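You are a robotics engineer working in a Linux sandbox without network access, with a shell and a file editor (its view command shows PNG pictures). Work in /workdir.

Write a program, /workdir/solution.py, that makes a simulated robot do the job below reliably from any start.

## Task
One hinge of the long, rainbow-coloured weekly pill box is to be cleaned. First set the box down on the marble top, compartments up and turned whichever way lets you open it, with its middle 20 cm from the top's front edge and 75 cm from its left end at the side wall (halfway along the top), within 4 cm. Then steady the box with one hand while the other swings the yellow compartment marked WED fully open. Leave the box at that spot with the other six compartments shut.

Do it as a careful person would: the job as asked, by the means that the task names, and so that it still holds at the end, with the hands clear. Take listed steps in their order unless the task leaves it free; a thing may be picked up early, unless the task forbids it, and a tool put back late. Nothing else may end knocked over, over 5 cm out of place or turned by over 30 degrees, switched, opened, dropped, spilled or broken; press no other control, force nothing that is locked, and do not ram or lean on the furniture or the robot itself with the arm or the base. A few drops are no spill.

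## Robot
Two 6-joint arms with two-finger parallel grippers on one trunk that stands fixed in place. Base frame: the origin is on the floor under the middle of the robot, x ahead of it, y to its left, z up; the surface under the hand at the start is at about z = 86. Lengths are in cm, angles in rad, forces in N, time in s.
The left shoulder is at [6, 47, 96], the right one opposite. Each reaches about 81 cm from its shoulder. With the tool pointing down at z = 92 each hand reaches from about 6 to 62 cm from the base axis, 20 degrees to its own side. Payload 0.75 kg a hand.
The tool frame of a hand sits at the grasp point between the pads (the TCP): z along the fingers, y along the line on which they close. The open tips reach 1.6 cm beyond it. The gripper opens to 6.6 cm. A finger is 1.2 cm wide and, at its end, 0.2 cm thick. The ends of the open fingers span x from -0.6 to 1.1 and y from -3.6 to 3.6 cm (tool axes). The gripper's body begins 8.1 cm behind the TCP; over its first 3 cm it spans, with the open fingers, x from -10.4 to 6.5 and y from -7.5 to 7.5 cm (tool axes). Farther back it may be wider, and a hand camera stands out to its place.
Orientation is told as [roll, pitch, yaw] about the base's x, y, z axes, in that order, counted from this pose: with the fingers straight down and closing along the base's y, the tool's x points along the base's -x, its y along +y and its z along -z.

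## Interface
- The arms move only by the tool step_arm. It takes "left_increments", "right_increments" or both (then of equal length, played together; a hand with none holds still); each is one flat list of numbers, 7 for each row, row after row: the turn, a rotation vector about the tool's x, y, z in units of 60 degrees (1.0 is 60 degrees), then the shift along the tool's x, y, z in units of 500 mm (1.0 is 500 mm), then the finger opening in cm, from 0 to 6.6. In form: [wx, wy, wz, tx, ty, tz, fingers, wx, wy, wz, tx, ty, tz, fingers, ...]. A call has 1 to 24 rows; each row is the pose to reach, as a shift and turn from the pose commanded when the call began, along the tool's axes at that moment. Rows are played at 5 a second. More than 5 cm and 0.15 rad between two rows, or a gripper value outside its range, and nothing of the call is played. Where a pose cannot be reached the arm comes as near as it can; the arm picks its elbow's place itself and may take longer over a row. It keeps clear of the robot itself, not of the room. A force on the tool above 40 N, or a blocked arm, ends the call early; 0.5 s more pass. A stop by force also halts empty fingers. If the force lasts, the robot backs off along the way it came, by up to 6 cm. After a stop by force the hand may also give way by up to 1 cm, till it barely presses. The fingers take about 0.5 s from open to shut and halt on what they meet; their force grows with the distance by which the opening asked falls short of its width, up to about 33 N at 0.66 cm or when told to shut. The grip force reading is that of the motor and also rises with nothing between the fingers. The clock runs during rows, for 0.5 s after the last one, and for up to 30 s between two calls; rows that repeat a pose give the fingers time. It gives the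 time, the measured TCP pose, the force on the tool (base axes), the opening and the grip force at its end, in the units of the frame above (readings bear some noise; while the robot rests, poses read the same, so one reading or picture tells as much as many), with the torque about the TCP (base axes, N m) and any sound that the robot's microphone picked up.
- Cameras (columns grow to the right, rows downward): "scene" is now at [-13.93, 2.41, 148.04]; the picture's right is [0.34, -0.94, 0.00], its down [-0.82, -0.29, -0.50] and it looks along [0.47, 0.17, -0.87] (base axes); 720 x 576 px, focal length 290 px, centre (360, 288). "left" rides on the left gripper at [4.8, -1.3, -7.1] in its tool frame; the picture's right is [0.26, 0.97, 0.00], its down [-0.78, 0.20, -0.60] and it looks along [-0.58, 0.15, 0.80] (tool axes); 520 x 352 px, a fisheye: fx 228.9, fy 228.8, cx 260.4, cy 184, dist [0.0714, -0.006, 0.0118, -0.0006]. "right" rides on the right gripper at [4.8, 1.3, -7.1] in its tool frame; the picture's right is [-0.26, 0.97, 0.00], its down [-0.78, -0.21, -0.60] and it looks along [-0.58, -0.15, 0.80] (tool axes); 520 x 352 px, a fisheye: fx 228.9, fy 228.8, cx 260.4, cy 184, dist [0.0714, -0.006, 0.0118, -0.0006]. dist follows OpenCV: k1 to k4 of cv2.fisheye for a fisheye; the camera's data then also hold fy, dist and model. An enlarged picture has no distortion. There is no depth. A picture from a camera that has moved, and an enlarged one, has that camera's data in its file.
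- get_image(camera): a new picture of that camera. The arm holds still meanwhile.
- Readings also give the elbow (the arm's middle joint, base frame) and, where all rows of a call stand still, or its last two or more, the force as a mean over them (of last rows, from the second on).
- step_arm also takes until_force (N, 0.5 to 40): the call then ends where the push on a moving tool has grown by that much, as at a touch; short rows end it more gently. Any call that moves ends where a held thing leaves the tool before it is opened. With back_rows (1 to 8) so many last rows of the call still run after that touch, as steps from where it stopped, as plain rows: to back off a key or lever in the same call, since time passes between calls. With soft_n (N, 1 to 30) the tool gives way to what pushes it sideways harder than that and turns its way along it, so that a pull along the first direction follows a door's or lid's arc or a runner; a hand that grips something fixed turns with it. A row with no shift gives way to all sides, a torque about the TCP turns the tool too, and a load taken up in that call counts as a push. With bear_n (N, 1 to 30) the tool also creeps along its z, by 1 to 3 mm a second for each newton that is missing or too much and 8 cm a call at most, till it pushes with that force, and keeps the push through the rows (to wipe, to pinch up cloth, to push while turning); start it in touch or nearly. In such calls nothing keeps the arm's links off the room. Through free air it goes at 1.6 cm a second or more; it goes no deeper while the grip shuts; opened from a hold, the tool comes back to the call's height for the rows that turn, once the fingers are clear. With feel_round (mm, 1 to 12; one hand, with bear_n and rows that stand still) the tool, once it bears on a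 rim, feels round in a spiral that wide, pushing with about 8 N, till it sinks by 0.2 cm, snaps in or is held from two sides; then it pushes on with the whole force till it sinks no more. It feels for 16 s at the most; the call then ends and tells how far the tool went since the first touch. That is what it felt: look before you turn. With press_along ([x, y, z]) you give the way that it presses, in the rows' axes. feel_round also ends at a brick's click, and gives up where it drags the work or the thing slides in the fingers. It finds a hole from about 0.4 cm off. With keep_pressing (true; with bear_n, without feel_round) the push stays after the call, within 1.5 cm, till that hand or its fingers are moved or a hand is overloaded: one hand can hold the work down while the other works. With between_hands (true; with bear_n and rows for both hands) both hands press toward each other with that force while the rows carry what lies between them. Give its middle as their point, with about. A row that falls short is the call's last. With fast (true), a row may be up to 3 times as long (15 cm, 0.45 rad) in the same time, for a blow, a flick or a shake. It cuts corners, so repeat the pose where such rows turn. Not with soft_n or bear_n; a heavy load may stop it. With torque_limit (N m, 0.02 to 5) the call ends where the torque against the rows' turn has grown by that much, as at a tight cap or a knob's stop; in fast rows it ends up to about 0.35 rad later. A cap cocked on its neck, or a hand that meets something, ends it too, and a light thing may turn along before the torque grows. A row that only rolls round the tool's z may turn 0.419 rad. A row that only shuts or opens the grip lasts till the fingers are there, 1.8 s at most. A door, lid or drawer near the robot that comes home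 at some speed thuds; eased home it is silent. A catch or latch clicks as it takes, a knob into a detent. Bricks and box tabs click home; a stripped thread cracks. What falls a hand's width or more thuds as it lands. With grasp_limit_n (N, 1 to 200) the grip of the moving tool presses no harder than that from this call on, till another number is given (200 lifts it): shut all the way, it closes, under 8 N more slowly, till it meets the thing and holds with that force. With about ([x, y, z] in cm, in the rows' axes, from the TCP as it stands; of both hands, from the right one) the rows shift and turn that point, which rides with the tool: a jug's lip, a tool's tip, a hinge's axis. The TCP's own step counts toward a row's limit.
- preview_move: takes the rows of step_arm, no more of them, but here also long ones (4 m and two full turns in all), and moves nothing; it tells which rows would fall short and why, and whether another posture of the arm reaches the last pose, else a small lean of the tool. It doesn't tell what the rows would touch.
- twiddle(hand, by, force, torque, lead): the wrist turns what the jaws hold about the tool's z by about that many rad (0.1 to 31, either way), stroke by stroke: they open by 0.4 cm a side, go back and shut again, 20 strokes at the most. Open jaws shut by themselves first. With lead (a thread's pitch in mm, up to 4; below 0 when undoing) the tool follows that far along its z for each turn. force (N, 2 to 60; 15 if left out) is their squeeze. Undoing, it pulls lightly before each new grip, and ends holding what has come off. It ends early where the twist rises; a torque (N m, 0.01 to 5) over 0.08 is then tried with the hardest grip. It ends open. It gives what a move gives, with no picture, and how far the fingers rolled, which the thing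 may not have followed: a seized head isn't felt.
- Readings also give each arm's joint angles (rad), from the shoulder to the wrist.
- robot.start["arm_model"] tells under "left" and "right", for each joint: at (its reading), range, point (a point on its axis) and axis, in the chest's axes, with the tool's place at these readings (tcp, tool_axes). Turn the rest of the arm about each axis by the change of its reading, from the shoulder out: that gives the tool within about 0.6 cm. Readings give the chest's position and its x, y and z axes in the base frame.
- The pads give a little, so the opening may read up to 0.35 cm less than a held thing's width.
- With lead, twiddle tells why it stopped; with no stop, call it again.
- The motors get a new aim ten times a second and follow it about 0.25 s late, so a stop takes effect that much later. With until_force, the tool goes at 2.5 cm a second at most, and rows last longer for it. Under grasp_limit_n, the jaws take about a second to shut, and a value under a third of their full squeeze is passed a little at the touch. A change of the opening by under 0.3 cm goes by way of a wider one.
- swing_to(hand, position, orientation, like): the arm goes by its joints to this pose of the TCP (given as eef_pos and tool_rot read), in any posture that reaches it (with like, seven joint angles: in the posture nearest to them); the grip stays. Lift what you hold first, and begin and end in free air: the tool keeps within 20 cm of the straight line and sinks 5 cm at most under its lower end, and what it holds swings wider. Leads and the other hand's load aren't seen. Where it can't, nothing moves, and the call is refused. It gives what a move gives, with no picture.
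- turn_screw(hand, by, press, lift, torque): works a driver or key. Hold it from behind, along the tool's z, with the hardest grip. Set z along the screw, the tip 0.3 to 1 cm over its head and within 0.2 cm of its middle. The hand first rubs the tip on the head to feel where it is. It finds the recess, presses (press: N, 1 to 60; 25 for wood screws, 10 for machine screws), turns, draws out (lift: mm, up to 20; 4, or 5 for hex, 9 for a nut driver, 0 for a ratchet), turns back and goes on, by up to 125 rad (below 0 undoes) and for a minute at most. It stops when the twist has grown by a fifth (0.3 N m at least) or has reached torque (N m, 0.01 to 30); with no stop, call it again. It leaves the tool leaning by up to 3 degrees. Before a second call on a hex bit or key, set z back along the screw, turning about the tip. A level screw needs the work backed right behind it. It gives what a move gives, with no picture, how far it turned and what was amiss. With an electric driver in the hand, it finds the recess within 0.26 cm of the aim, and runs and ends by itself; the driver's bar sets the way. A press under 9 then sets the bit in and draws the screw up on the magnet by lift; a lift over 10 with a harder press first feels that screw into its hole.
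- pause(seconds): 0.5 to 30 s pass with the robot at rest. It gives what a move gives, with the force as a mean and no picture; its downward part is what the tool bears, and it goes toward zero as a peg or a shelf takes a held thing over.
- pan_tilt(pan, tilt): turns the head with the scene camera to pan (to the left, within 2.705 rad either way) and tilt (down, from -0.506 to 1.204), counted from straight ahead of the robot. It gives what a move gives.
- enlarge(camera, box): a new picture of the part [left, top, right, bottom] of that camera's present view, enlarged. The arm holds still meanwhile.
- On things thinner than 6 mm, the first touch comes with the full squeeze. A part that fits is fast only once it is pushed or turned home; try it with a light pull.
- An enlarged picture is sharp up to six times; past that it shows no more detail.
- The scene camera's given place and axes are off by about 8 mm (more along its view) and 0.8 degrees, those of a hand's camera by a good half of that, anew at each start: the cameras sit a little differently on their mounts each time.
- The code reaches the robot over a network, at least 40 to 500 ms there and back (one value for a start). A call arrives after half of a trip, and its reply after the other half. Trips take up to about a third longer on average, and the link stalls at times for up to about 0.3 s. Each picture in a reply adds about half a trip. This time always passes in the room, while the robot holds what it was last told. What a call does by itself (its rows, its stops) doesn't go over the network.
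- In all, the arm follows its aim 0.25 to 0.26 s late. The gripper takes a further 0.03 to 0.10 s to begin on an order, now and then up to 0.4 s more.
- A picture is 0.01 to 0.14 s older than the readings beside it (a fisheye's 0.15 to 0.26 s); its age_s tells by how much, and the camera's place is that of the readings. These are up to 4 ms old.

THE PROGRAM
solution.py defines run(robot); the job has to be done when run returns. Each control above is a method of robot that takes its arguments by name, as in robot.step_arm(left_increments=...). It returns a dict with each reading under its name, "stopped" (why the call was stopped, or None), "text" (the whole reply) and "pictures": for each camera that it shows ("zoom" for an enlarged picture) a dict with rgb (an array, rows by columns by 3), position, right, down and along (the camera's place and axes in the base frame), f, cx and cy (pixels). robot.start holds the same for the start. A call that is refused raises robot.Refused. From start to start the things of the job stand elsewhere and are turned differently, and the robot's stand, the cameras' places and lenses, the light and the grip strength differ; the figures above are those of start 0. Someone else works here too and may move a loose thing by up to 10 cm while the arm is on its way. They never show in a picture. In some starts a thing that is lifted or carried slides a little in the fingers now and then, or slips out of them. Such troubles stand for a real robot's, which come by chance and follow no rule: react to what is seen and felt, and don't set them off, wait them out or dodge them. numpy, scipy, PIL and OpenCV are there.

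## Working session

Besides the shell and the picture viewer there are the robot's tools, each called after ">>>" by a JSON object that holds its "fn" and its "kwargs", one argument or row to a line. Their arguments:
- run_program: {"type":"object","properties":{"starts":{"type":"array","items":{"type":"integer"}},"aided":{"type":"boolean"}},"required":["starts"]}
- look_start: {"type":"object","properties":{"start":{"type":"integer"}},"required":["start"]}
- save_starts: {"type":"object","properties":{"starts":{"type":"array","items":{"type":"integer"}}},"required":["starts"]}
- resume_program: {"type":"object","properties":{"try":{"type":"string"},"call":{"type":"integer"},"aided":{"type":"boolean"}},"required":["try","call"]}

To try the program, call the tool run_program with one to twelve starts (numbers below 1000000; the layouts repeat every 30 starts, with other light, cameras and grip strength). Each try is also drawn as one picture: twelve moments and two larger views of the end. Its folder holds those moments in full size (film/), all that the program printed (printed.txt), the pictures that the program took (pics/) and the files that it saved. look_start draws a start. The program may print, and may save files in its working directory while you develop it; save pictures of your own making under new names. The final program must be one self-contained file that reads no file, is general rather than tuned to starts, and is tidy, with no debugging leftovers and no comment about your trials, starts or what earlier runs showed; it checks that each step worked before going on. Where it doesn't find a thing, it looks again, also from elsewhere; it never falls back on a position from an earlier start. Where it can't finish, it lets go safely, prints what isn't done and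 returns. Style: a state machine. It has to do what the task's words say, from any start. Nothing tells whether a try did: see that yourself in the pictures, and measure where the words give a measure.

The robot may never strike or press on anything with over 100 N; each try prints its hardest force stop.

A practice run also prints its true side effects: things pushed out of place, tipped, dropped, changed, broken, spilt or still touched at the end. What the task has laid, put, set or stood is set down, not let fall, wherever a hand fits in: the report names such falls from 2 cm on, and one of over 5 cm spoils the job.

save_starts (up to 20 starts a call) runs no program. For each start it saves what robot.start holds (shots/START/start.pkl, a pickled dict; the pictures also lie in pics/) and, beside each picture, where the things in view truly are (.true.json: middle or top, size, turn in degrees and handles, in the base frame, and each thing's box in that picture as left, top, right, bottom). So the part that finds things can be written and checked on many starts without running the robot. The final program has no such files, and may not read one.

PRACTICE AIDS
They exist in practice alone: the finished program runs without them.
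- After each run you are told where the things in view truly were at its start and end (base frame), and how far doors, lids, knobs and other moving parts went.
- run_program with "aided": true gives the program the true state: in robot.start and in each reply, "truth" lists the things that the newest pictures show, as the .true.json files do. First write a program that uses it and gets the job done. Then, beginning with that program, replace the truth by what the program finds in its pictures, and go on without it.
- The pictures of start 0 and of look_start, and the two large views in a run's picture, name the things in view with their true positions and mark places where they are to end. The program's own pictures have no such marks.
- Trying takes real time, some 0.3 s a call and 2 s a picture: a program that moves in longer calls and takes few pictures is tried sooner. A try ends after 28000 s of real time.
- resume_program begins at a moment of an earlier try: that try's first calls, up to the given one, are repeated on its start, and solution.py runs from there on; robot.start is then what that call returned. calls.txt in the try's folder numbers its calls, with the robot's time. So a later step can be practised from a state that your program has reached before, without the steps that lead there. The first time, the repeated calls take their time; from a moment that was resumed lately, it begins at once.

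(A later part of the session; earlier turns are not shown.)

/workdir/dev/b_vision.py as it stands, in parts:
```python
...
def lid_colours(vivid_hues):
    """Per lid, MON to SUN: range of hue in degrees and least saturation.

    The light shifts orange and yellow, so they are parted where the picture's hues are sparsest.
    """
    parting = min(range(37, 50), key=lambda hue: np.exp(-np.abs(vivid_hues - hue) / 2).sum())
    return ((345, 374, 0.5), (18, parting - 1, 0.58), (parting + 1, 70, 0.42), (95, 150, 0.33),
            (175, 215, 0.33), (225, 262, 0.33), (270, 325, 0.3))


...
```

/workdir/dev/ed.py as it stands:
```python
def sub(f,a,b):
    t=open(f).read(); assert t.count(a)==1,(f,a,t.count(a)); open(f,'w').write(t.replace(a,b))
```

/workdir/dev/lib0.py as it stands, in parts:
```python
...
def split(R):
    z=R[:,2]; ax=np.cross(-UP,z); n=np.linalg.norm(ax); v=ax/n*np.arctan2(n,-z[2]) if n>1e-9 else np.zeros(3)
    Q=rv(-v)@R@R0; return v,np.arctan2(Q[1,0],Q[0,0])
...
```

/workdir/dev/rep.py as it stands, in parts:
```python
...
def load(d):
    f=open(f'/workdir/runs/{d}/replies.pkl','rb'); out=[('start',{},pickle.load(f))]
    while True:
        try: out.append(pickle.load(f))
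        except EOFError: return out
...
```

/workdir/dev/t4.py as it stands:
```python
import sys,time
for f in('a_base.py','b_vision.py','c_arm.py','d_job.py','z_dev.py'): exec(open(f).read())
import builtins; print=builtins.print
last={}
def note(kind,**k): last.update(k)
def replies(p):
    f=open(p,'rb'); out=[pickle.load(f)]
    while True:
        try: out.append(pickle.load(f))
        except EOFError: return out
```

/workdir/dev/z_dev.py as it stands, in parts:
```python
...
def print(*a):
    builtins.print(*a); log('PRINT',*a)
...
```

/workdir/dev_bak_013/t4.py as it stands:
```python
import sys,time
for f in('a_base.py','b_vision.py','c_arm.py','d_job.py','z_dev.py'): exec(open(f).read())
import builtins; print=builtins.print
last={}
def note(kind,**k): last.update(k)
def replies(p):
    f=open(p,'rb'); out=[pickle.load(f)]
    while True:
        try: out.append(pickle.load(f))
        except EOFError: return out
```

```bash
cd /workdir; sed -n 620,1060p solution.py
```

```text
        if self.opening < WIDE:
            self.grip(WIDE)
        if self.pose.p[2] < TOP_Z + 12:
            self.draw_back()
        self.rest = Pose(np.multiply(place, [1, np.sign(self.shoulder[1]), 1]), TOOL_DOWN)
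        if np.linalg.norm(self.rest.p - self.pose.p) < 2:
            return
        if self.route(self.pose, self.rest):
            self.move(self.rest)
        else:
            self.home()

    def home(self):
        """Go to the rest pose by the joints, which brings the command and its record together again."""
        reply = self.robot.swing_to(hand=self.side, position=self.rest.p.tolist(), orientation=[0, 0, 0],
                                    like=self.robot.start[self.side + "_joint angles"])
        self._read(reply)
        self.aim, self.leads = self.pose, np.array(LEADS)
        self._check(reply)

    def grip(self, opening, **options):
        self.opening = opening
        self.play([self.aim] * 3, **options)

    def view(self, points, margin):
        """An enlarged picture of these points; it also brings the measured pose up to date."""
        self.lens.pose = self.pose @ self.true_mount
        reply = self.robot.enlarge(camera=self.side, box=self.lens.window(points, margin))
        view = View(reply["pictures"]["zoom"])
        self.pose = view.pose @ self.mount.inverse()
        view.pose = self.pose @ self.true_mount
        return view

    def calibrate(self):
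        """Learn from the open fingers where the hand camera truly sits, unless that is known."""
        if not self.calibrated:
            shift = fit_fingers(self.view(self.pose(finger_outline()), 20), self.pose)
            if shift is not None:
                self.true_mount, self.calibrated = self.mount.shifted(-shift), True


# ---------------------------------------------------------------- planning

@functools.lru_cache(None)
def grasp(x, tilt, flip):
    """The tool pose in the box frame that takes the box across its width, leaning towards SUN by tilt."""
    R = turn([0, tilt, 0]) @ turn(UP * np.pi * flip) @ TOOL_DOWN
    lowest = min((R @ [edge, 0, TIP_Z])[2] for edge in TIP_X)
    return Pose([x, -0.15, 0.55 - lowest], R)


STEADYING = grasp(lid_x(5), np.radians(38), 1)


def hooking(y, z, last_tilt):
    """The tool pose in the box frame that has the lower open fingertip at y, z in line with WED."""
    tilt = np.interp(y, (-2, 4), (np.radians(52), last_tilt))
    R = turn([tilt + np.pi, 0, 0])
    return Pose([lid_x(WED), y, z] - R @ LOWER_TIP, R)


def bearing(y, z):
    """The angle at which a lid points at y, z."""
    return np.arctan2(z - HINGE[2], HINGE[1] - y)


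def ease(arm, tool):
    """The arm's slack for a tool pose and for hovering over it."""
    slack = arm.slack(tool)
    return slack if slack < 0 else min(slack, arm.slack(tool.raised(HOVER)) + 1.5)


def opening_ease(holder, opener, box):
    """The slack that both arms have for opening WED, and the opener's best last tilt."""
    steadying, way = ease(holder, box @ STEADYING), (BEFORE_ARC, *ARC[::3], ARC[-1])
    return max((min(steadying, *(opener.slack(box @ hooking(y, z, tilt)) for y, z in way)), tilt)
               for tilt in np.radians([52, 58, 64, 70]))


def best_lie(holder, opener, xy):
    """The box pose at xy that is easiest to open, also when it lies a little askew."""
    lies = [lying(xy, yaw) for yaw in np.radians(np.arange(-190, -85, 3))]
    eases = [opening_ease(holder, opener, box)[0] for box in lies]
    return lies[1 + np.argmax([min(eases[i:i + 3]) for i in range(len(lies) - 2)])]


def carrying_grasps(open_lids, tries):
    """The grasps that stay clear of these lids, each with a cost that grows with its failed tries."""
    grasps = []
    for x, tilt, flip in itertools.product(lid_x(np.arange(1, 6)), (0, 15, -15, 28, -28, 38, -38), (0, 1)):
        camera_below = (tilt > 0) == flip
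        clear = all(abs(x - lid_x(lid)) > 5 and tilt * (x - lid_x(lid)) >= 0 for lid in open_lids)
        if clear and (abs(tilt) < 30 or camera_below):
            tool = grasp(x, np.radians(tilt), flip)
            grasps.append((tool, 0.3 * abs(x) + (tilt / 22) ** 2 + 0.6 * tries[tool]))
    return grasps


Carry = collections.namedtuple("Carry", "cost arm grasp target")


def direct_carry(arms, grasps, box, target, least):
    """The best single carry from box to target with at least this ease, or None."""
    carries = []
    for arm, (tool, cost) in itertools.product(arms, grasps):
        slack = ease(arm, target @ tool)
        if slack > least and (slack := min(slack, ease(arm, box @ tool))) > least:
            roll = abs(arm.joints(target @ tool)[5] - arm.joints(box @ tool)[5])
            carries.append(Carry(cost + 0.6 * max(6 - slack, 0) + 0.3 * roll, arm, tool, target))
    for carry in sorted(carries, key=lambda carry: carry.cost):
        start, end = ((pose @ carry.grasp).shifted(UP * LIFT) for pose in (box, target))
        if carry.arm.route(start, end, load=carry.grasp.inverse(), least=least - 0.7):
            return carry
    return None


def next_carry(arms, grasps, box, spot):
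    """The carry to the spot or, where one will not do, to a place on the way; or None."""
    relays = [lying(spot.p[:2] + shift, yaw) for shift in ((-2, 2), (-7, -3), (-5, 7), (-7, 11))
              for yaw in np.radians(np.arange(0, 360, 30))]
    for least in (3.5, 2.5, 1.5):
        if carry := direct_carry(arms, grasps, box, spot, least):
            return carry
        options = []
        for relay in relays:
            first = direct_carry(arms, grasps, box, relay, least)
            if second := first and direct_carry(arms, grasps, relay, spot, max(least + 1, 3.6)):
                options.append((first.cost + second.cost, first))
        if options:
            return min(options, key=lambda option: option[0])[1]
    return None


# ----------------------------------------------------------- state machine

class State(enum.Enum):
    SURVEY = "find the spot on the marble top"
    INSPECT = "look at the box and choose the next step"
    PICK = "pick the box up"
    CARRY = "carry the box"
    SET_DOWN = "set the box down"
    STEADY = "steady the box"
    HOOK = "bring a fingertip before the WED lid"
    SWING = "swing the WED lid open"
    SHUT = "shut another lid"
    RETREAT = "let go and clear the hands"
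    RECOVER = "clear the hands and start afresh"
    DONE = "done"


class Job:
    """Each state's method does its step, checks it and returns the next state, or raises Trouble."""

    MOST_VISITS = {State.SURVEY: 4, State.PICK: 16, State.STEADY: 8, State.SHUT: 6}
    MOST_TROUBLES = 20

    def __init__(self, robot):
        self.robot = robot
        self.head = Head(robot)
        self.opener, self.holder = self.arms = Arm(robot, "left"), Arm(robot, "right")
        self.undone = ["the box is not set down on its spot", "WED is not fully open"]
        self.failed_looks = 0
        self.tries = collections.Counter()  # of each grasp since the box was last set down
        self.spot = None       # where the box is to lie
        self.box = None        # where the scene camera last saw it
        self.angles = None     # of its lids
        self.seen = None       # where the camera of the working hand last saw it
        self.plan = None       # the present carry
        self.held = None       # the box in the tool frame while it is carried
        self.target = None     # the end of the carry, as the carrying arm sees it
        self.laid = False      # whether the last carry ended with the box set down
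        self.last_tilt = None  # of the opener at the end of the swing
        self.arc = None        # the part of ARC that the fingertip is to follow
        self.swung = False     # whether the last swing took the lid all the way to its stop

    def run(self):
        state, visits, troubles = State.RETREAT, collections.Counter(), 0
        while state is not State.DONE:
            visits[state] += 1
            if visits[state] > self.MOST_VISITS.get(state, np.inf) or troubles > self.MOST_TROUBLES:
                return self.give_up()
            try:
                state = getattr(self, state.name.lower())()
            except (Trouble, self.robot.Refused) as trouble:
                print(f"Could not {state.value}: {trouble}")
                state, troubles = State.RECOVER, troubles + 1
        print("The box lies on its spot with WED fully open and the other lids shut.")

    def give_up(self):
        for _ in range(3):
            try:
                self.retreat()
                break
            except (Trouble, self.robot.Refused) as trouble:
                print(f"Could not {State.RETREAT.value}: {trouble}")
        print("Not done: " + "; ".join(self.undone or ["the end could not be checked"]) + ".")

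    # The states.

    def retreat(self):
        if self.held is not None:
            self.plan.arm.grip(0)
            self.lower()
        for arm in self.arms:
            if arm.opening == WIDE and arm.pose.p[2] > TOP_Z + 12:
                arm.calibrate()
            arm.park(PARKS[self.failed_looks % len(PARKS)])
        return State.SURVEY if self.spot is None else State.INSPECT

    def recover(self):
        following = self.retreat()
        for arm in self.arms:
            arm.home()
        return following

    def survey(self):
        wider = 0.12 * self.failed_looks
        found = fit_top([self.head.view(pan, 0.8 - wider / 2) for pan in (0.35 + wider, -0.4 - wider, 0.0)])
        if found is None:
            self.failed_looks += 1
            raise Trouble("the top's front edge and ends were not found")
        corner, self.head.mount_error = found
        self.spot = best_lie(self.holder, self.opener, corner([FROM_FRONT, -FROM_LEFT, 0]))
        return State.INSPECT

    def inspect(self):
        self.box, self.angles = self.study()
        miss = np.linalg.norm((self.box.p - self.spot.p)[:2])
        strays = [lid for lid in OTHER_DAYS if self.angles[lid] > SHUT_UP_TO]
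        # The scene camera reads angles coarsely, so a swing that reached the stop gets some allowance.
        is_open = self.angles[WED] > OPEN_FROM + (-0.14 if self.swung else 0.07)
        placed = self.laid and miss < NEAR_SPOT + 0.7 * is_open
        self.undone = [f"{DAYS[lid]} is open" for lid in strays]
        self.undone += [] if placed else [f"the box is not set down on its spot ({miss:.1f} cm off)"]
        self.undone += [] if is_open else ["WED is not fully open"]
        slack, self.last_tilt = opening_ease(self.holder, self.opener, self.box)
        if not self.undone:
            return State.DONE
        if strays:
            return State.SHUT
        workable = slack > min(2.5, opening_ease(self.holder, self.opener, self.spot)[0] - 1)
        return State.STEADY if placed and workable else State.PICK

    def pick(self):
        self.plan = next_carry(self.arms, carrying_grasps(self.open_lids(), self.tries), self.box, self.spot)
        if self.plan is None:
            raise Trouble("no arm reaches the box")
        self.tries[self.plan.grasp] += 1
        arm = self.plan.arm
        self.take(arm, self.plan.grasp, 15)
        self.target = self.plan.target.shifted(self.seen.p - self.box.p)
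        self.held, self.laid = arm.pose.inverse() @ self.seen, False
        self.check_load()
        self.target = self.target.shifted(UP * self.clearance())
        arm.move(arm.pose.shifted(UP * LIFT), 0.35)
        self.check_load()
        return State.CARRY

    def carry(self):
        arm = self.plan.arm
        for _ in range(3):
            box = arm.pose @ self.held
            swing = turn(UP * wrap(self.target.yaw - box.yaw))
            tool = Pose(self.target.p, swing @ box.R) @ self.held.inverse()
            tool.p[2] = arm.pose.p[2] + LIFT - self.clearance()
            arm.move(tool, 0.7, load=self.held)
            self.check_load()
            box = arm.pose @ self.held
            if np.linalg.norm((box.p - self.target.p)[:2]) < 0.7 and abs(wrap(box.yaw - self.target.yaw)) < 0.06:
                break
        return State.SET_DOWN

    def set_down(self):
        self.laid = self.lower()
        if not self.laid:
            raise Trouble("the fingers did not bring the box to rest on the top")
        self.tries.clear()
        return State.RETREAT

    def steady(self):
        self.take(self.holder, STEADYING, 25)
        return State.HOOK

    def hook(self):
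        arm = self.opener
        arm.move(self.box @ hooking(*BEFORE_ARC, self.last_tilt))
        self.find_again(arm)
        if not arm.calibrated:
            raise Trouble("the opening fingers were not made out in their camera")
        behind = sum(bearing(y, z) < self.angles[WED] - 0.35 for y, z in ARC)
        self.arc = ARC[max(behind - 1, 0):]
        y, z = self.arc[0]
        self.guide(y - 2.6, z + 1.6)
        for _ in range(4):
            tip, _ = self.guide(y - 1.4, z)
            if tip is not None and np.all(np.abs(tip - [lid_x(WED), y - 1.4, z]) < [0.3, 0.6, 0.35]):
                return State.SWING
        raise Trouble("the fingertip did not line up with the tab")

    def swing(self):
        self.swung = False
        for y, z in self.arc:
            for _ in range(4):
                tip, angle = self.guide(y, z, learn=z > LID_TOP)
                if tip is None or tip[2] > z - 0.3:
                    break
            self.check_grip(self.holder)
            if tip is not None and angle is not None and angle < bearing(*tip[1:]) - 0.3:
                raise Trouble("the fingertip has lost the lid")
        for further in (0.25, 0.5):
            if angle is None or angle < OPEN_FROM + 0.05:
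                tip, angle = self.guide(y + further, z - further / 2, learn=False)
        self.swung = tip is not None and max(bearing(*tip[1:]), angle or 0) > OPEN_FROM
        if not self.swung:
            raise Trouble("the lid was not seen to reach its stop")
        return State.RETREAT

    def shut(self):
        lid = next(lid for lid in self.open_lids() if lid != WED)
        options = []
        for arm, tilt, flip in itertools.product(self.arms, np.radians([0, 20, -20]), (0, 1)):
            if self.angles[WED] < SHUT_UP_TO or tilt * (lid - WED) >= 0:
                R = grasp(0, tilt, flip).R
                way = [Pose([lid_x(lid), y, z] - R @ BETWEEN_TIPS, R) for y, z in ARC_BACK]
                options.append((min(5, *(arm.slack(self.box @ tool) for tool in way)) - abs(tilt), arm, way))
        _, arm, way = max(options, key=lambda option: option[0])
        arm.move(self.box @ way[-3].raised(HOVER))
        self.find_again(arm)
        arm.grip(0.3)
        for tool in way:
            arm.move(self.seen @ tool, 0.4, learn=tool is not way[-1])
        arm.move(arm.pose.raised(HOVER), 0.5)
        return State.RETREAT

    # What the states share.

    def open_lids(self):
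        return [lid for lid, angle in enumerate(self.angles) if angle > SHUT_UP_TO]

    def shut_lids(self):
        return [lid for lid, angle in enumerate(self.angles) if angle <= SHUT_UP_TO]

    def study(self):
        """The box's pose and the angles of its lids, seen by the scene camera."""
        for pan, tilt in ((0.0, 0.85), (0.45, 0.95), (-0.45, 0.95)):
            wide = self.head.view(pan, tilt)
            box = search_box(wide, self.spot.p, (30, 60))
            if box is None:
                continue
            view = self.head.enlarged(wide.window(box(corners(BOX)), 22))
            if (box := fit_box(view, box, OTHER_DAYS)) is None:
                continue
            angles = [lid_angle(view, box, lid) for lid in range(7)]
            if None not in angles:
                middle = level_hit(view.pose.p, box(UP * LID_TOP), TOP_Z + LID_TOP)
                return lying(middle, box.yaw), np.array(angles)
        self.failed_looks += 1
        raise Trouble("the box with its seven lids was not found")

    def find_again(self, arm):
        """See with a hand camera that the box still lies where the scene camera saw it."""
        arm.calibrate()
        view = arm.view(self.box(corners(BOX)), 35)
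        guess = search_box(view, self.box.p, (14, 14))
        self.seen = guess and fit_box(view, guess, self.shut_lids())
        if self.seen is None:
            raise Trouble(f"the {arm.side} hand's camera does not see the box")
        if np.linalg.norm(self.seen.p - self.box.p) > 4.5 or abs(wrap(self.seen.yaw - self.box.yaw)) > 0.22:
            raise Trouble("the box is no longer where it was")

    def take(self, arm, tool, force):
        """Close the fingers on the box at a grasp, steering them there by their camera."""
        arm.move((self.box @ tool).raised(HOVER))
        self.find_again(arm)
        above = tool.raised(3.3)
        for _ in range(3):
            arm.move(self.seen @ above, 0.4)
            self.find_again(arm)
            if np.all(np.abs((self.seen.inverse() @ arm.pose).p - above.p) < [0.9, 0.4, 0.9]):
                break
        else:
            raise Trouble("the fingers did not line up with the box")
        arm.settle(self.seen @ tool)
        if np.linalg.norm(arm.pose.p - self.seen(tool.p)) > 0.9:
            raise Trouble("the fingers did not get round the box")
        arm.grip(0, grasp_limit_n=force)
        self.check_grip(arm)

    @staticmethod
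    def check_grip(arm):
        if not BOX_WIDTH[0] < arm.width < BOX_WIDTH[1]:
            raise Trouble(f"the {arm.side} fingers stand {arm.width:.1f} cm apart and not on the box")

    def check_load(self):
        """See how the carried box sits in the fingers."""
        arm = self.plan.arm
        self.check_grip(arm)
        view = arm.view((arm.pose @ self.held)(corners(BOX)), 20)
        box = fit_box(view, arm.pose @ self.held, self.shut_lids())
        if box is not None:
            self.held = arm.pose.inverse() @ box
            if box.lean > 0.35:
                raise Trouble("the box has slid round in the fingers")

    def clearance(self):
        """How high the carried box is over the top where the fingers hold it."""
        return (self.plan.arm.pose @ self.held)([self.plan.grasp.p[0], 0, 0])[2] - self.target.p[2]

    def lower(self):
        """Bring down what is still in the fingers and ease off; whether the top stopped it."""
        arm = self.plan.arm
        goal = arm.pose.shifted(-UP * np.clip(self.clearance() + 0.3, 0, LIFT + 2))
        self.held = None
        for _ in range(4):
            if arm.width < EMPTY_UP_TO:
                break
            arm.move(goal, 0.25, learn=False)
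            if (pressing := arm.pose.p[2] - goal.p[2] - 0.2) > 0:
                arm.play([arm.aim.shifted(UP * pressing)])
                return True
            goal = goal.shifted(-UP * 0.4)
        return False

    def guide(self, y, z, learn=True):
        """Take the opener's fingertip to y, z; where its camera then sees that tip, and WED's angle."""
        arm = self.opener
        arm.move(self.seen @ hooking(y, z, self.last_tilt), 0.3, learn=learn)
        view = arm.view(self.seen(corners(((-9.2, 4.5), (-2.5, 4.5), (0, 5)))), 8)
        box = fit_box(view, self.seen, OTHER_DAYS)
        if box is None or np.linalg.norm(box.p - self.seen.p) > 1.5:
            return None, None
        self.seen = box
        return (box.inverse() @ arm.pose)(LOWER_TIP), lid_angle(view, box, WED)


def run(robot):
    Job(robot).run()
```

```bash
cd /workdir; cat dev/t24.py; echo ------; cat dev/t26.py; echo ------; cat dev/t25.py; echo -----; cat dev/mk_final.sh; ls
```

```text
import sys,json,glob
from PIL import Image
exec(open('/workdir/dev/t4.py').read().replace("open(f)","open('/workdir/dev/'+f)"))
def pic(p):
    j=json.load(open(p[:-4]+'.json')); j['rgb']=np.array(Image.open(p).convert('RGB')); return View(j)
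def ends(d,n=1):
    P=sorted(glob.glob(d+'/pics/*_scene.png')); out=[]
    for p in P[4:][-n:]:
        z=p[:-13]+'%03d_zoom.png'%(int(p[-13:-10])+1)
        if glob.glob(z): out.append((pic(p),pic(z),z))
    return out
if __name__=='__main__':
    ims=[]
    for wide,v,z in ends(sys.argv[1],5):
        b=search_box(wide,np.array([45,-5,86.]),(30,60)); b=fit_box(v,b,OTHER_DAYS)
        A=[lid_angle(v,b,k) for k in range(7)]; print(z[-12:],b.p,eul(b.R),'%.2f'%last['share'],np.degrees(np.array(A,float)))
        ims.append((v,b,A))
    v,b,A=ims[0]; col=np.array([[255,0,0],[255,128,0],[255,255,0],[0,200,0],[0,200,255],[0,0,255],[200,0,200],[0,0,0],[255,255,255]],np.uint8)
    im=np.hstack([draw(v,b,None,dict(enumerate(A))),col[v.labels]]); Image.fromarray(im).resize((im.shape[1]*2//3,im.shape[0]*2//3)).save('/workdir/pics/t24.png')
------
import sys,json,glob,multiprocessing as mp,numpy as np
from PIL import Image
def ns(src):
    g={'note':lambda *a,**k:g['last'].update(k),'last':{}}
    for f in('a_base.py','b_vision.py'): exec(open(src+'/'+f).read(),g)
    return g
G=[ns('/workdir/dev_bak_v3'),ns('/workdir/dev')]
def one(p):
    j=json.load(open(p[:-4]+'.json')); j['rgb']=np.array(Image.open(p).convert('RGB')); V=[g['View'](j) for g in G]
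    n=[[int((v.labels==k).sum()) for k in(1,2)] for v in V]; a,b=V[0].labels,V[1].labels
    return p[14:],n,int(((a==1)&(b==2)).sum()),int(((a==2)&(b==1)).sum()),j['position'][2]>130
P=[p for r in('019','020','022','029','030') for p in glob.glob(f'/workdir/runs/{r}_start*/pics/*_zoom.png')]
with mp.Pool(6) as pool: R=pool.map(one,P,20)
print(len(R))
for name,key in(('orange lost',lambda r:(r[1][0][0]-r[1][1][0])/(r[1][0][0]+500)),('yellow lost',lambda r:(r[1][0][1]-r[1][1][1])/(r[1][0][1]+500)),('orange gained',lambda r:(r[1][1][0]-r[1][0][0])/(r[1][1][0]+500)),('yellow gained',lambda r:(r[1][1][1]-r[1][0][1])/(r[1][1][1]+500))):
    print(name)
    for r in sorted(R,key=key)[::-1][:4]: print('  ',r,'%.2f'%key(r))
------
import sys; sys.path.insert(0,'/workdir/dev')
from t24 import *
import multiprocessing as mp
def one(d):
    E=ends(d,1)
    if not E: return None
    wide,v,z=E[0]
    b=search_box(wide,np.array([45,-5,86.]),(30,60)); b=b and fit_box(v,b,OTHER_DAYS)
    if b is None: return None
    sm=cv2.GaussianBlur(v.rgb,(0,0),0.7).astype(np.float32)/255; h,s,val=cv2.split(cv2.cvtColor(sm,cv2.COLOR_RGB2HSV)); out=[d.split('start')[-1]]
    for k,a in ((0,0),(1,0),(2,np.radians(125))):
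        m=np.zeros(h.shape,np.uint8); cv2.fillConvexPoly(m,cv2.convexHull(v.pixels(b(lid_solids(k,a)))[0].astype(np.int32)),1); m=cv2.erode(m,np.ones((9,9)))>0
        m&=s>0.8*np.percentile(s[m],80); hh=(h[m]+90)%360-90
        out+=[*np.percentile(hh,[3,97]),np.median(s[m]),np.median(val[m])]
    return out
ds=[d for r in('014','019','020','022','029','030') for d in glob.glob(f'/workdir/runs/{r}_start*') if not d.endswith('2563')]
with mp.Pool(4) as p: R=[r for r in p.map(one,ds) if r]
A=np.array([r[1:] for r in R]); print(len(R))
def show(idx):
    for i in idx: print('%5s'%R[i][0],'MON %3.0f %3.0f s%.2f v%.2f | TUE %3.0f %3.0f s%.2f v%.2f | WED %3.0f %3.0f s%.2f v%.2f'%tuple(A[i]))
print('highest TUE hue'); show(np.argsort(-A[:,5])[:7]); print('lowest WED hue'); show(np.argsort(A[:,8])[:6]); print('lowest TUE sat'); show(np.argsort(A[:,6])[:3]); print('lowest MON sat'); show(np.argsort(A[:,2])[:2]); print('range',A.min(0).round(2),A.max(0).round(2))
-----
#!/bin/sh
cd /workdir/dev; cat a_base.py b_vision.py c_arm.py d_job.py | grep -v '^ *note(' > ../solution.py
dev
dev_bak_013
dev_bak_v2
dev_bak_v3
pics
runs
shots
solution.py
start0
truth.py
```

```bash
cd /workdir/dev; cat > e24.py <<'EOF'
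from ed import sub
sub('b_vision.py','''    The light shifts orange and yellow, so they are parted where the picture's hues are sparsest.
    """
    parting = min(range(37, 50), key=lambda hue: np.exp(-np.abs(vivid_hues - hue) / 2).sum())
''','''    The light shifts orange and yellow together, so they are parted midway between the
    two hues, 16 degrees apart, that the picture shows most of.
    """
    def amount(hue):
        return np.sqrt(np.exp(-np.abs(vivid_hues - hue) / 3).sum())

    parting = max(range(37, 49), key=lambda hue: amount(hue - 8) + amount(hue + 8))
''')
EOF
python e24.py; sed -n 1,18p b_vision.py; time python t26.py
```

```text
# ------------------------------------------------------------------ vision

def lid_colours(vivid_hues):
    """Per lid, MON to SUN: range of hue in degrees and least saturation.

    The light shifts orange and yellow together, so they are parted midway between the
    two hues, 16 degrees apart, that the picture shows most of.
    """
    def amount(hue):
        return np.sqrt(np.exp(-np.abs(vivid_hues - hue) / 3).sum())

    parting = max(range(37, 49), key=lambda hue: amount(hue - 8) + amount(hue + 8))
    return ((345, 374, 0.5), (18, parting - 1, 0.58), (parting + 1, 70, 0.42), (95, 150, 0.33),
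            (175, 215, 0.33), (225, 262, 0.33), (270, 325, 0.3))


class View:
1590
orange lost
   ('019_start28/pics/068_zoom.png', [[1360, 1150], [659, 2370]], 644, 0, False) 0.38
   ('030_start4112/pics/042_zoom.png', [[4625, 3051], [3273, 4218]], 826, 0, True) 0.26
   ('019_start28/pics/065_zoom.png', [[1628, 1389], [1142, 2326]], 425, 0, False) 0.23
   ('030_start4112/pics/092_zoom.png', [[4315, 4612], [3282, 5035]], 204, 0, True) 0.21
yellow lost
   ('019_start28/pics/053_zoom.png', [[2138, 1645], [4772, 341]], 0, 1070, False) 0.61
   ('030_start4206/pics/003_zoom.png', [[13, 1412], [992, 280]], 0, 895, False) 0.59
   ('022_start2656/pics/003_zoom.png', [[20, 1030], [812, 180]], 0, 615, False) 0.56
   ('019_start28/pics/026_zoom.png', [[6683, 11560], [15067, 5259]], 0, 6074, False) 0.52
orange gained
   ('030_start4206/pics/003_zoom.png', [[13, 1412], [992, 280]], 0, 895, False) 0.66
   ('030_start4519/pics/077_zoom.png', [[1410, 7600], [4683, 4867]], 0, 2113, False) 0.63
   ('022_start2656/pics/003_zoom.png', [[20, 1030], [812, 180]], 0, 615, False) 0.60
   ('030_start4519/pics/093_zoom.png', [[1757, 7602], [4781, 4955]], 0, 1834, False) 0.57
yellow gained
   ('019_start25/pics/029_zoom.png', [[1106, 3010], [841, 6906]], 219, 0, False) 0.53
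   ('022_start2010/pics/098_zoom.png', [[828, 2533], [779, 5190]], 40, 0, False) 0.47
   ('019_start28/pics/068_zoom.png', [[1360, 1150], [659, 2370]], 644, 0, False) 0.43
   ('022_start2779/pics/003_zoom.png', [[404, 503], [404, 1140]], 0, 0, False) 0.39
real	2m3.532s
user	3m33.831s
sys	0m22.336s
```

```bash
cd /workdir/dev; cat > t27.py <<'EOF'
import sys,json,numpy as np,cv2
from PIL import Image
def ns(src):
    g={'note':lambda *a,**k:g['last'].update(k),'last':{}}
    for f in('a_base.py','b_vision.py'): exec(open(src+'/'+f).read(),g)
    return g
G=[ns('/workdir/dev_bak_v3'),ns('/workdir/dev')]
col=np.array([[255,0,0],[255,128,0],[255,255,0],[0,200,0],[0,200,255],[0,0,255],[200,0,200],[0,0,0],[255,255,255]],np.uint8)
rows=[]
for p in sys.argv[1:]:
    p='/workdir/runs/'+p
    j=json.load(open(p[:-4]+'.json')); j['rgb']=np.array(Image.open(p).convert('RGB')); V=[g['View'](j) for g in G]
    sm=cv2.GaussianBlur(j['rgb'],(0,0),0.7).astype(np.float32)/255; h,s,v=cv2.split(cv2.cvtColor(sm,cv2.COLOR_RGB2HSV))
    hh=h[(s>0.5)&(s*v>0.2)]
    print(p[14:],G[1]['lid_colours'](hh)[1],np.histogram(hh,np.arange(18,68,2))[0])
    im=np.hstack([j['rgb']]+[col[x.labels] for x in V]); rows.append(cv2.resize(im,(1350,300),interpolation=cv2.INTER_AREA))
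Image.fromarray(np.vstack(rows)).save('/workdir/pics/t27.png')
EOF
python t27.py 019_start28/pics/068_zoom.png 030_start4112/pics/042_zoom.png 019_start28/pics/026_zoom.png 030_start4519/pics/077_zoom.png 019_start28/pics/053_zoom.png
```

```text
019_start28/pics/068_zoom.png (18, 36, 0.58) [ 21  15  14  40 109 180 267 131  56 111 723 297 566 188 113  55  30  24
  12  10  11   6  10   6]
030_start4112/pics/042_zoom.png (18, 36, 0.58) [   0    1   20  167  326 1740 1110   26   95  549  892  196  440 2454
   61    4    2    0    0    0    0    0    0    0]
019_start28/pics/026_zoom.png (18, 47, 0.58) [   0    0    0    0    1   46  154  706 2963 1879 1140 2387 4220 1907
  173   61  146 1622  341  374 2330  149   22   15]
030_start4519/pics/077_zoom.png (18, 47, 0.58) [  12   23   17   27   30  110  242  155  197  229  492 1182 1035  128
 1574   46   34   73   72   89 3813  486    0    0]
019_start28/pics/053_zoom.png (18, 47, 0.58) [  25   24   59  297  258  151   41   33   52  134 1318 1612  537  644
   88   53   40   33   26   20    8    6    6    8]
```

View /workdir/pics/t27.png

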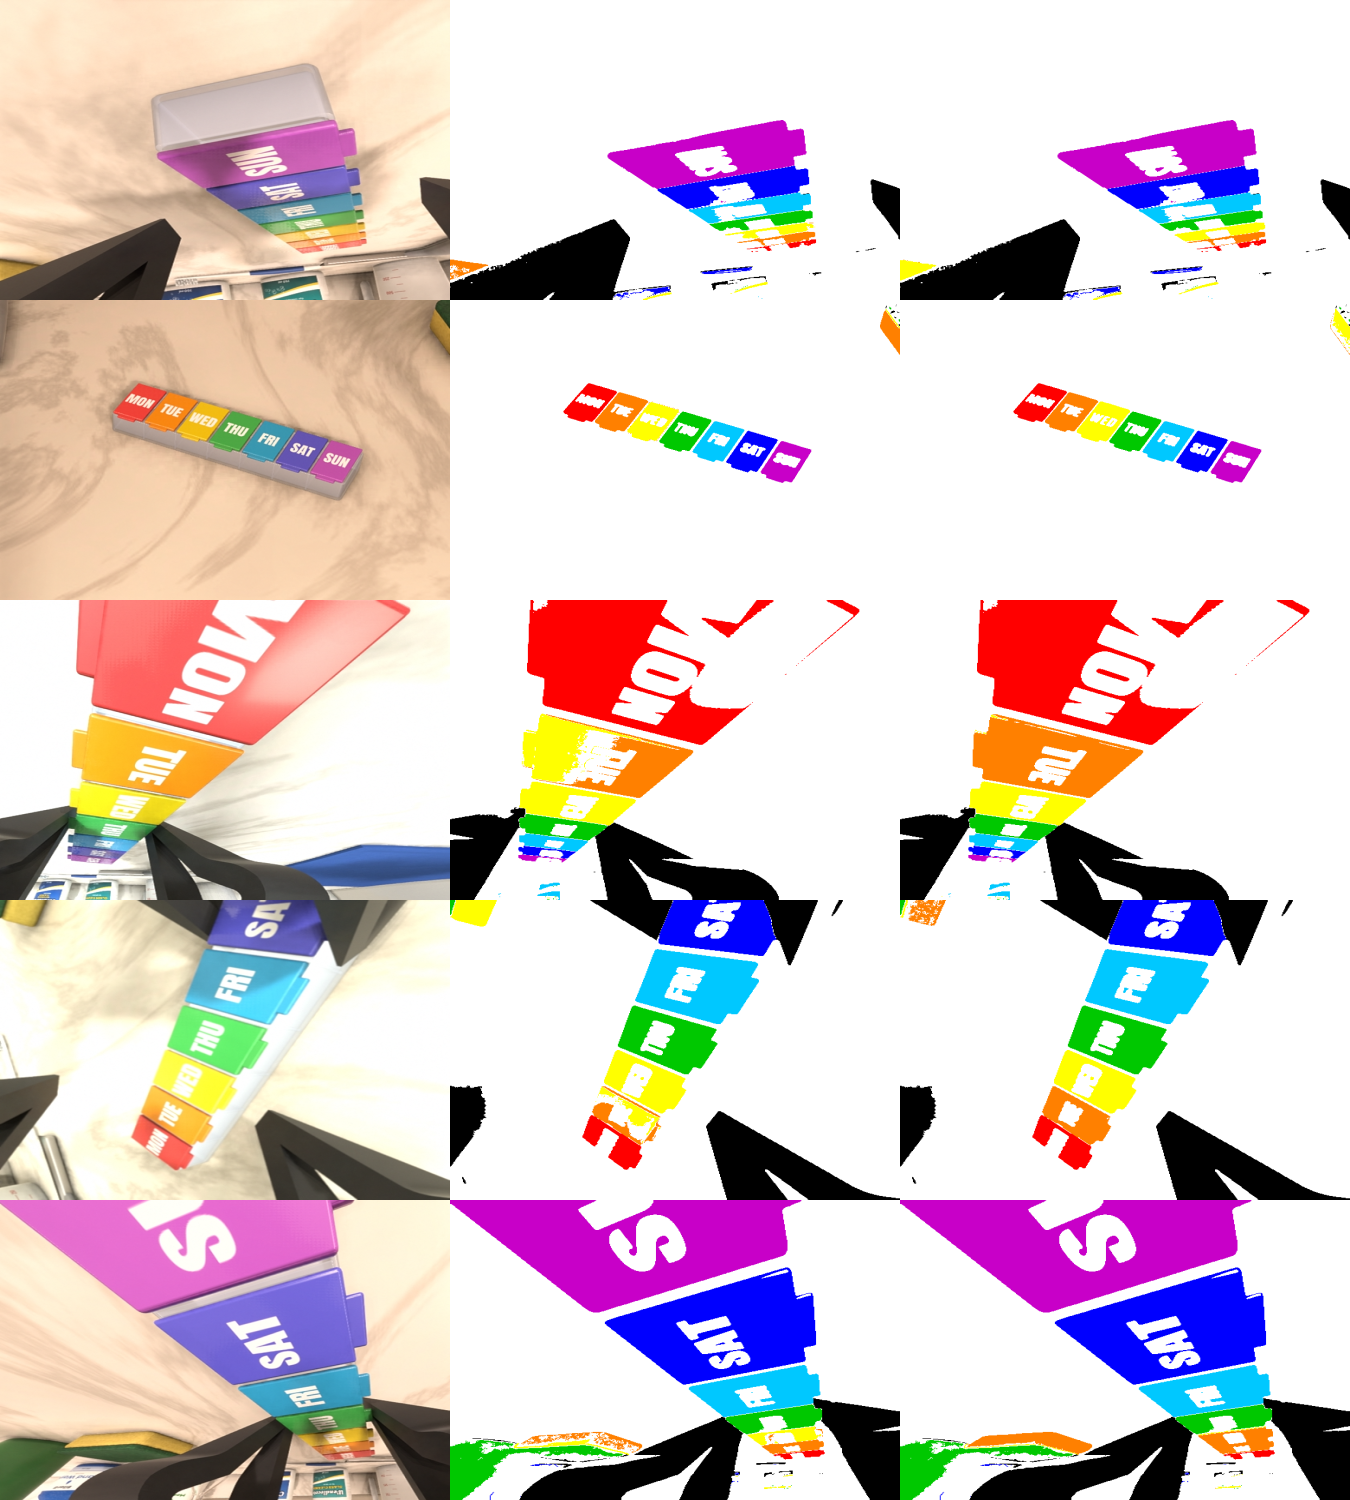

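```bash
cd /workdir/dev; cat > e25.py <<'EOF'
from ed import sub
sub('b_vision.py','''        return np.sqrt(np.exp(-np.abs(vivid_hues - hue) / 3).sum())

    parting = max(range(37, 49), key=lambda hue: amount(hue - 8) + amount(hue + 8))
''','''        return np.maximum(1 - np.abs(vivid_hues - hue) / 6, 0.001).sum()

    parting = max(range(37, 49), key=lambda hue: amount(hue - 8) * amount(hue + 8))
''')
EOF
python e25.py; cat > t28.py <<'EOF'
# label changes between v3 and dev, counted only where the colour lies within the row of lids (next to red/green)
import sys,json,glob,multiprocessing as mp,numpy as np,cv2,pickle
from PIL import Image
def ns(src):
    g={'note':lambda *a,**k:g['last'].update(k),'last':{}}
    for f in('a_base.py','b_vision.py'): exec(open(src+'/'+f).read(),g)
    return g
G=[ns('/workdir/dev_bak_v3'),ns('/workdir/dev')]
def one(p):
    cv2.setNumThreads(1)
    j=json.load(open(p[:-4]+'.json')); j['rgb']=np.array(Image.open(p).convert('RGB')); V=[g['View'](j) for g in G]
    a,b=V[0].labels,V[1].labels
    m=cv2.dilate(((a>=0)|(b>=0)).astype(np.uint8),np.ones((9,9)))
    n,cc=cv2.connectedComponents(m)
    red=np.bincount(cc[a==0],minlength=n); blue=np.bincount(cc[a==4],minlength=n); red[0]=0
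    keep=((red>30)&(blue>30))[cc]
    n=[[int(((v==k)&keep).sum()) for k in(1,2)] for v in (a,b)]
    return p[14:],n,int(((a==1)&(b==2)&keep).sum()),int(((a==2)&(b==1)&keep).sum()),j['position'][2]>130
P=[p for r in('019','020','022','029','030') for k in('zoom','scene') for p in glob.glob(f'/workdir/runs/{r}_start*/pics/*_{k}.png') if k=='zoom' or int(p[-13:-10])>3]
with mp.Pool(6) as pool: R=pool.map(one,P,20)
pickle.dump(R,open('/tmp/t28.pkl','wb')); print(len(R))
for name,key in(('orange->yellow',lambda r:r[2]/(r[1][0][0]+50)),('yellow->orange',lambda r:r[3]/(r[1][0][1]+50)),('yellow gained',lambda r:(r[1][1][1]-r[1][0][1])/(r[1][1][1]+200))):
    print(name)
    for r in sorted(R,key=key)[::-1][:8]: print('  ',r,'%.2f'%key(r))
EOF
time python t28.py
```

```text
1951
orange->yellow
   ('019_start28/pics/053_zoom.png', [[970, 1029], [867, 1472]], 79, 0, False) 0.08
   ('029_start3437/pics/151_zoom.png', [[404, 839], [364, 1038]], 23, 0, False) 0.05
   ('022_start2010/pics/051_zoom.png', [[361, 735], [330, 825]], 20, 0, False) 0.05
   ('030_start4328/pics/053_zoom.png', [[329, 760], [301, 826]], 18, 0, False) 0.05
   ('022_start2846/pics/094_zoom.png', [[335, 809], [316, 910]], 17, 0, False) 0.04
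   ('022_start2010/pics/048_zoom.png', [[322, 703], [294, 822]], 15, 0, False) 0.04
   ('019_start28/pics/068_zoom.png', [[699, 907], [655, 1284]], 28, 0, False) 0.04
   ('019_start23/pics/007_scene.png', [[84, 85], [77, 99]], 5, 0, True) 0.04
yellow->orange
   ('019_start28/pics/001_zoom.png', [[551, 2628], [1812, 1623]], 0, 977, False) 0.36
   ('030_start4519/pics/077_zoom.png', [[1410, 5788], [3594, 4799]], 0, 1024, False) 0.18
   ('019_start28/pics/019_zoom.png', [[8903, 9698], [16348, 7883]], 0, 1680, False) 0.17
   ('030_start4519/pics/093_zoom.png', [[1757, 5579], [3566, 4899]], 0, 619, False) 0.11
   ('030_start4328/pics/042_scene.png', [[51, 83], [61, 69]], 0, 9, True) 0.07
   ('030_start4424/pics/047_zoom.png', [[655, 1187], [743, 1116]], 0, 51, False) 0.04
   ('030_start4424/pics/045_zoom.png', [[986, 1525], [1080, 1460]], 0, 62, False) 0.04
   ('030_start4328/pics/007_scene.png', [[65, 86], [71, 75]], 0, 4, True) 0.03
yellow gained
   ('022_start2010/pics/098_zoom.png', [[790, 977], [779, 1643]], 2, 0, False) 0.36
   ('019_start28/pics/053_zoom.png', [[970, 1029], [867, 1472]], 79, 0, False) 0.26
   ('019_start28/pics/068_zoom.png', [[699, 907], [655, 1284]], 28, 0, False) 0.25
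   ('029_start3774/pics/067_zoom.png', [[586, 1164], [571, 1539]], 12, 0, False) 0.22
   ('020_start392/pics/066_zoom.png', [[915, 1429], [916, 1750]], 0, 0, False) 0.16
   ('030_start4206/pics/092_zoom.png', [[879, 1578], [866, 1919]], 7, 0, False) 0.16
   ('029_start3437/pics/151_zoom.png', [[404, 839], [364, 1038]], 23, 0, False) 0.16
   ('030_start4112/pics/014_zoom.png', [[3547, 2925], [3469, 3478]], 78, 0, True) 0.15
real	2m39.302s
user	4m45.715s
sys	0m24.007s
```

```bash
cd /workdir/dev; python t27.py 019_start28/pics/001_zoom.png 019_start28/pics/019_zoom.png 019_start28/pics/053_zoom.png 022_start2010/pics/098_zoom.png 030_start4424/pics/047_zoom.png; python t24.py /workdir/runs/030_start4424; python t24.py /workdir/runs/030_start4112
```

```text
019_start28/pics/001_zoom.png (18, 47, 0.58) [   0    0    0    0    0    0    9   25   50  112  416  299  344  681
   13    1    0    4   11   33 1223  160   13    1]
019_start28/pics/019_zoom.png (18, 47, 0.58) [   0    0   12   68  105  126  197  613 4621 1500 1949 5835 1615   90
   90  132  123 2459  518  284 3641  524   22   16]
019_start28/pics/053_zoom.png (18, 36, 0.58) [  25   24   59  297  258  151   41   33   52  134 1318 1612  537  644
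   88   53   40   33   26   20    8    6    6    8]
022_start2010/pics/098_zoom.png (18, 36, 0.58) [   2    5   16   40  110  299  328   30    7   13   65 1980 1498  348
  416  116   24    1    3    0    0    0    0    0]
030_start4424/pics/047_zoom.png (18, 47, 0.58) [ 17  16  14  14  14  11  19  28  51 495  80  38  29  24  17  18  16  20
  27  44 706 141  41  19]
106_zoom.png [ 46.88 -10.36  83.86] [  -0.5   -0.7 -127.2] 0.91 [  0.5   2.  125.    0.5   0.5   0.5   0.5]
111_zoom.png [ 46.92 -10.37  83.83] [  -0.4   -0.7 -127.3] 0.91 [  0.5   2.  125.    0.5   0.5   0.5   0.5]
116_zoom.png [ 46.92 -10.36  83.82] [  -0.5   -0.7 -127.2] 0.91 [  0.5   2.  125.    0.5   0.5   0.5   0.5]
119_zoom.png [ 47.19 -10.3   84.04] [   0.1   -0.7 -127.1] 0.92 [  2.    2.  126.5   0.5   0.5   0.5   0.5]
122_zoom.png [ 46.34 -10.17  83.62] [  -0.6   -0.5 -127.2] 0.91 [  0.5   2.  125.    0.5   0.5   0.5   0.5]
014_zoom.png [44.23  6.38 85.73] [ -0.5   0.6 -93. ] 1.00 [0.5 0.5 0.5 0.5 0.5 0.5 0.5]
042_zoom.png [47.97 -8.19 85.61] [  -0.2    0.7 -116.9] 1.00 [ 0.5  0.5 -1.   0.5  0.5  0.5  0.5]
092_zoom.png [48.12 -7.94 85.61] [  -0.2    0.6 -117.7] 0.99 [  0.5   0.5 125.    0.5   0.5   0.5   0.5]
```

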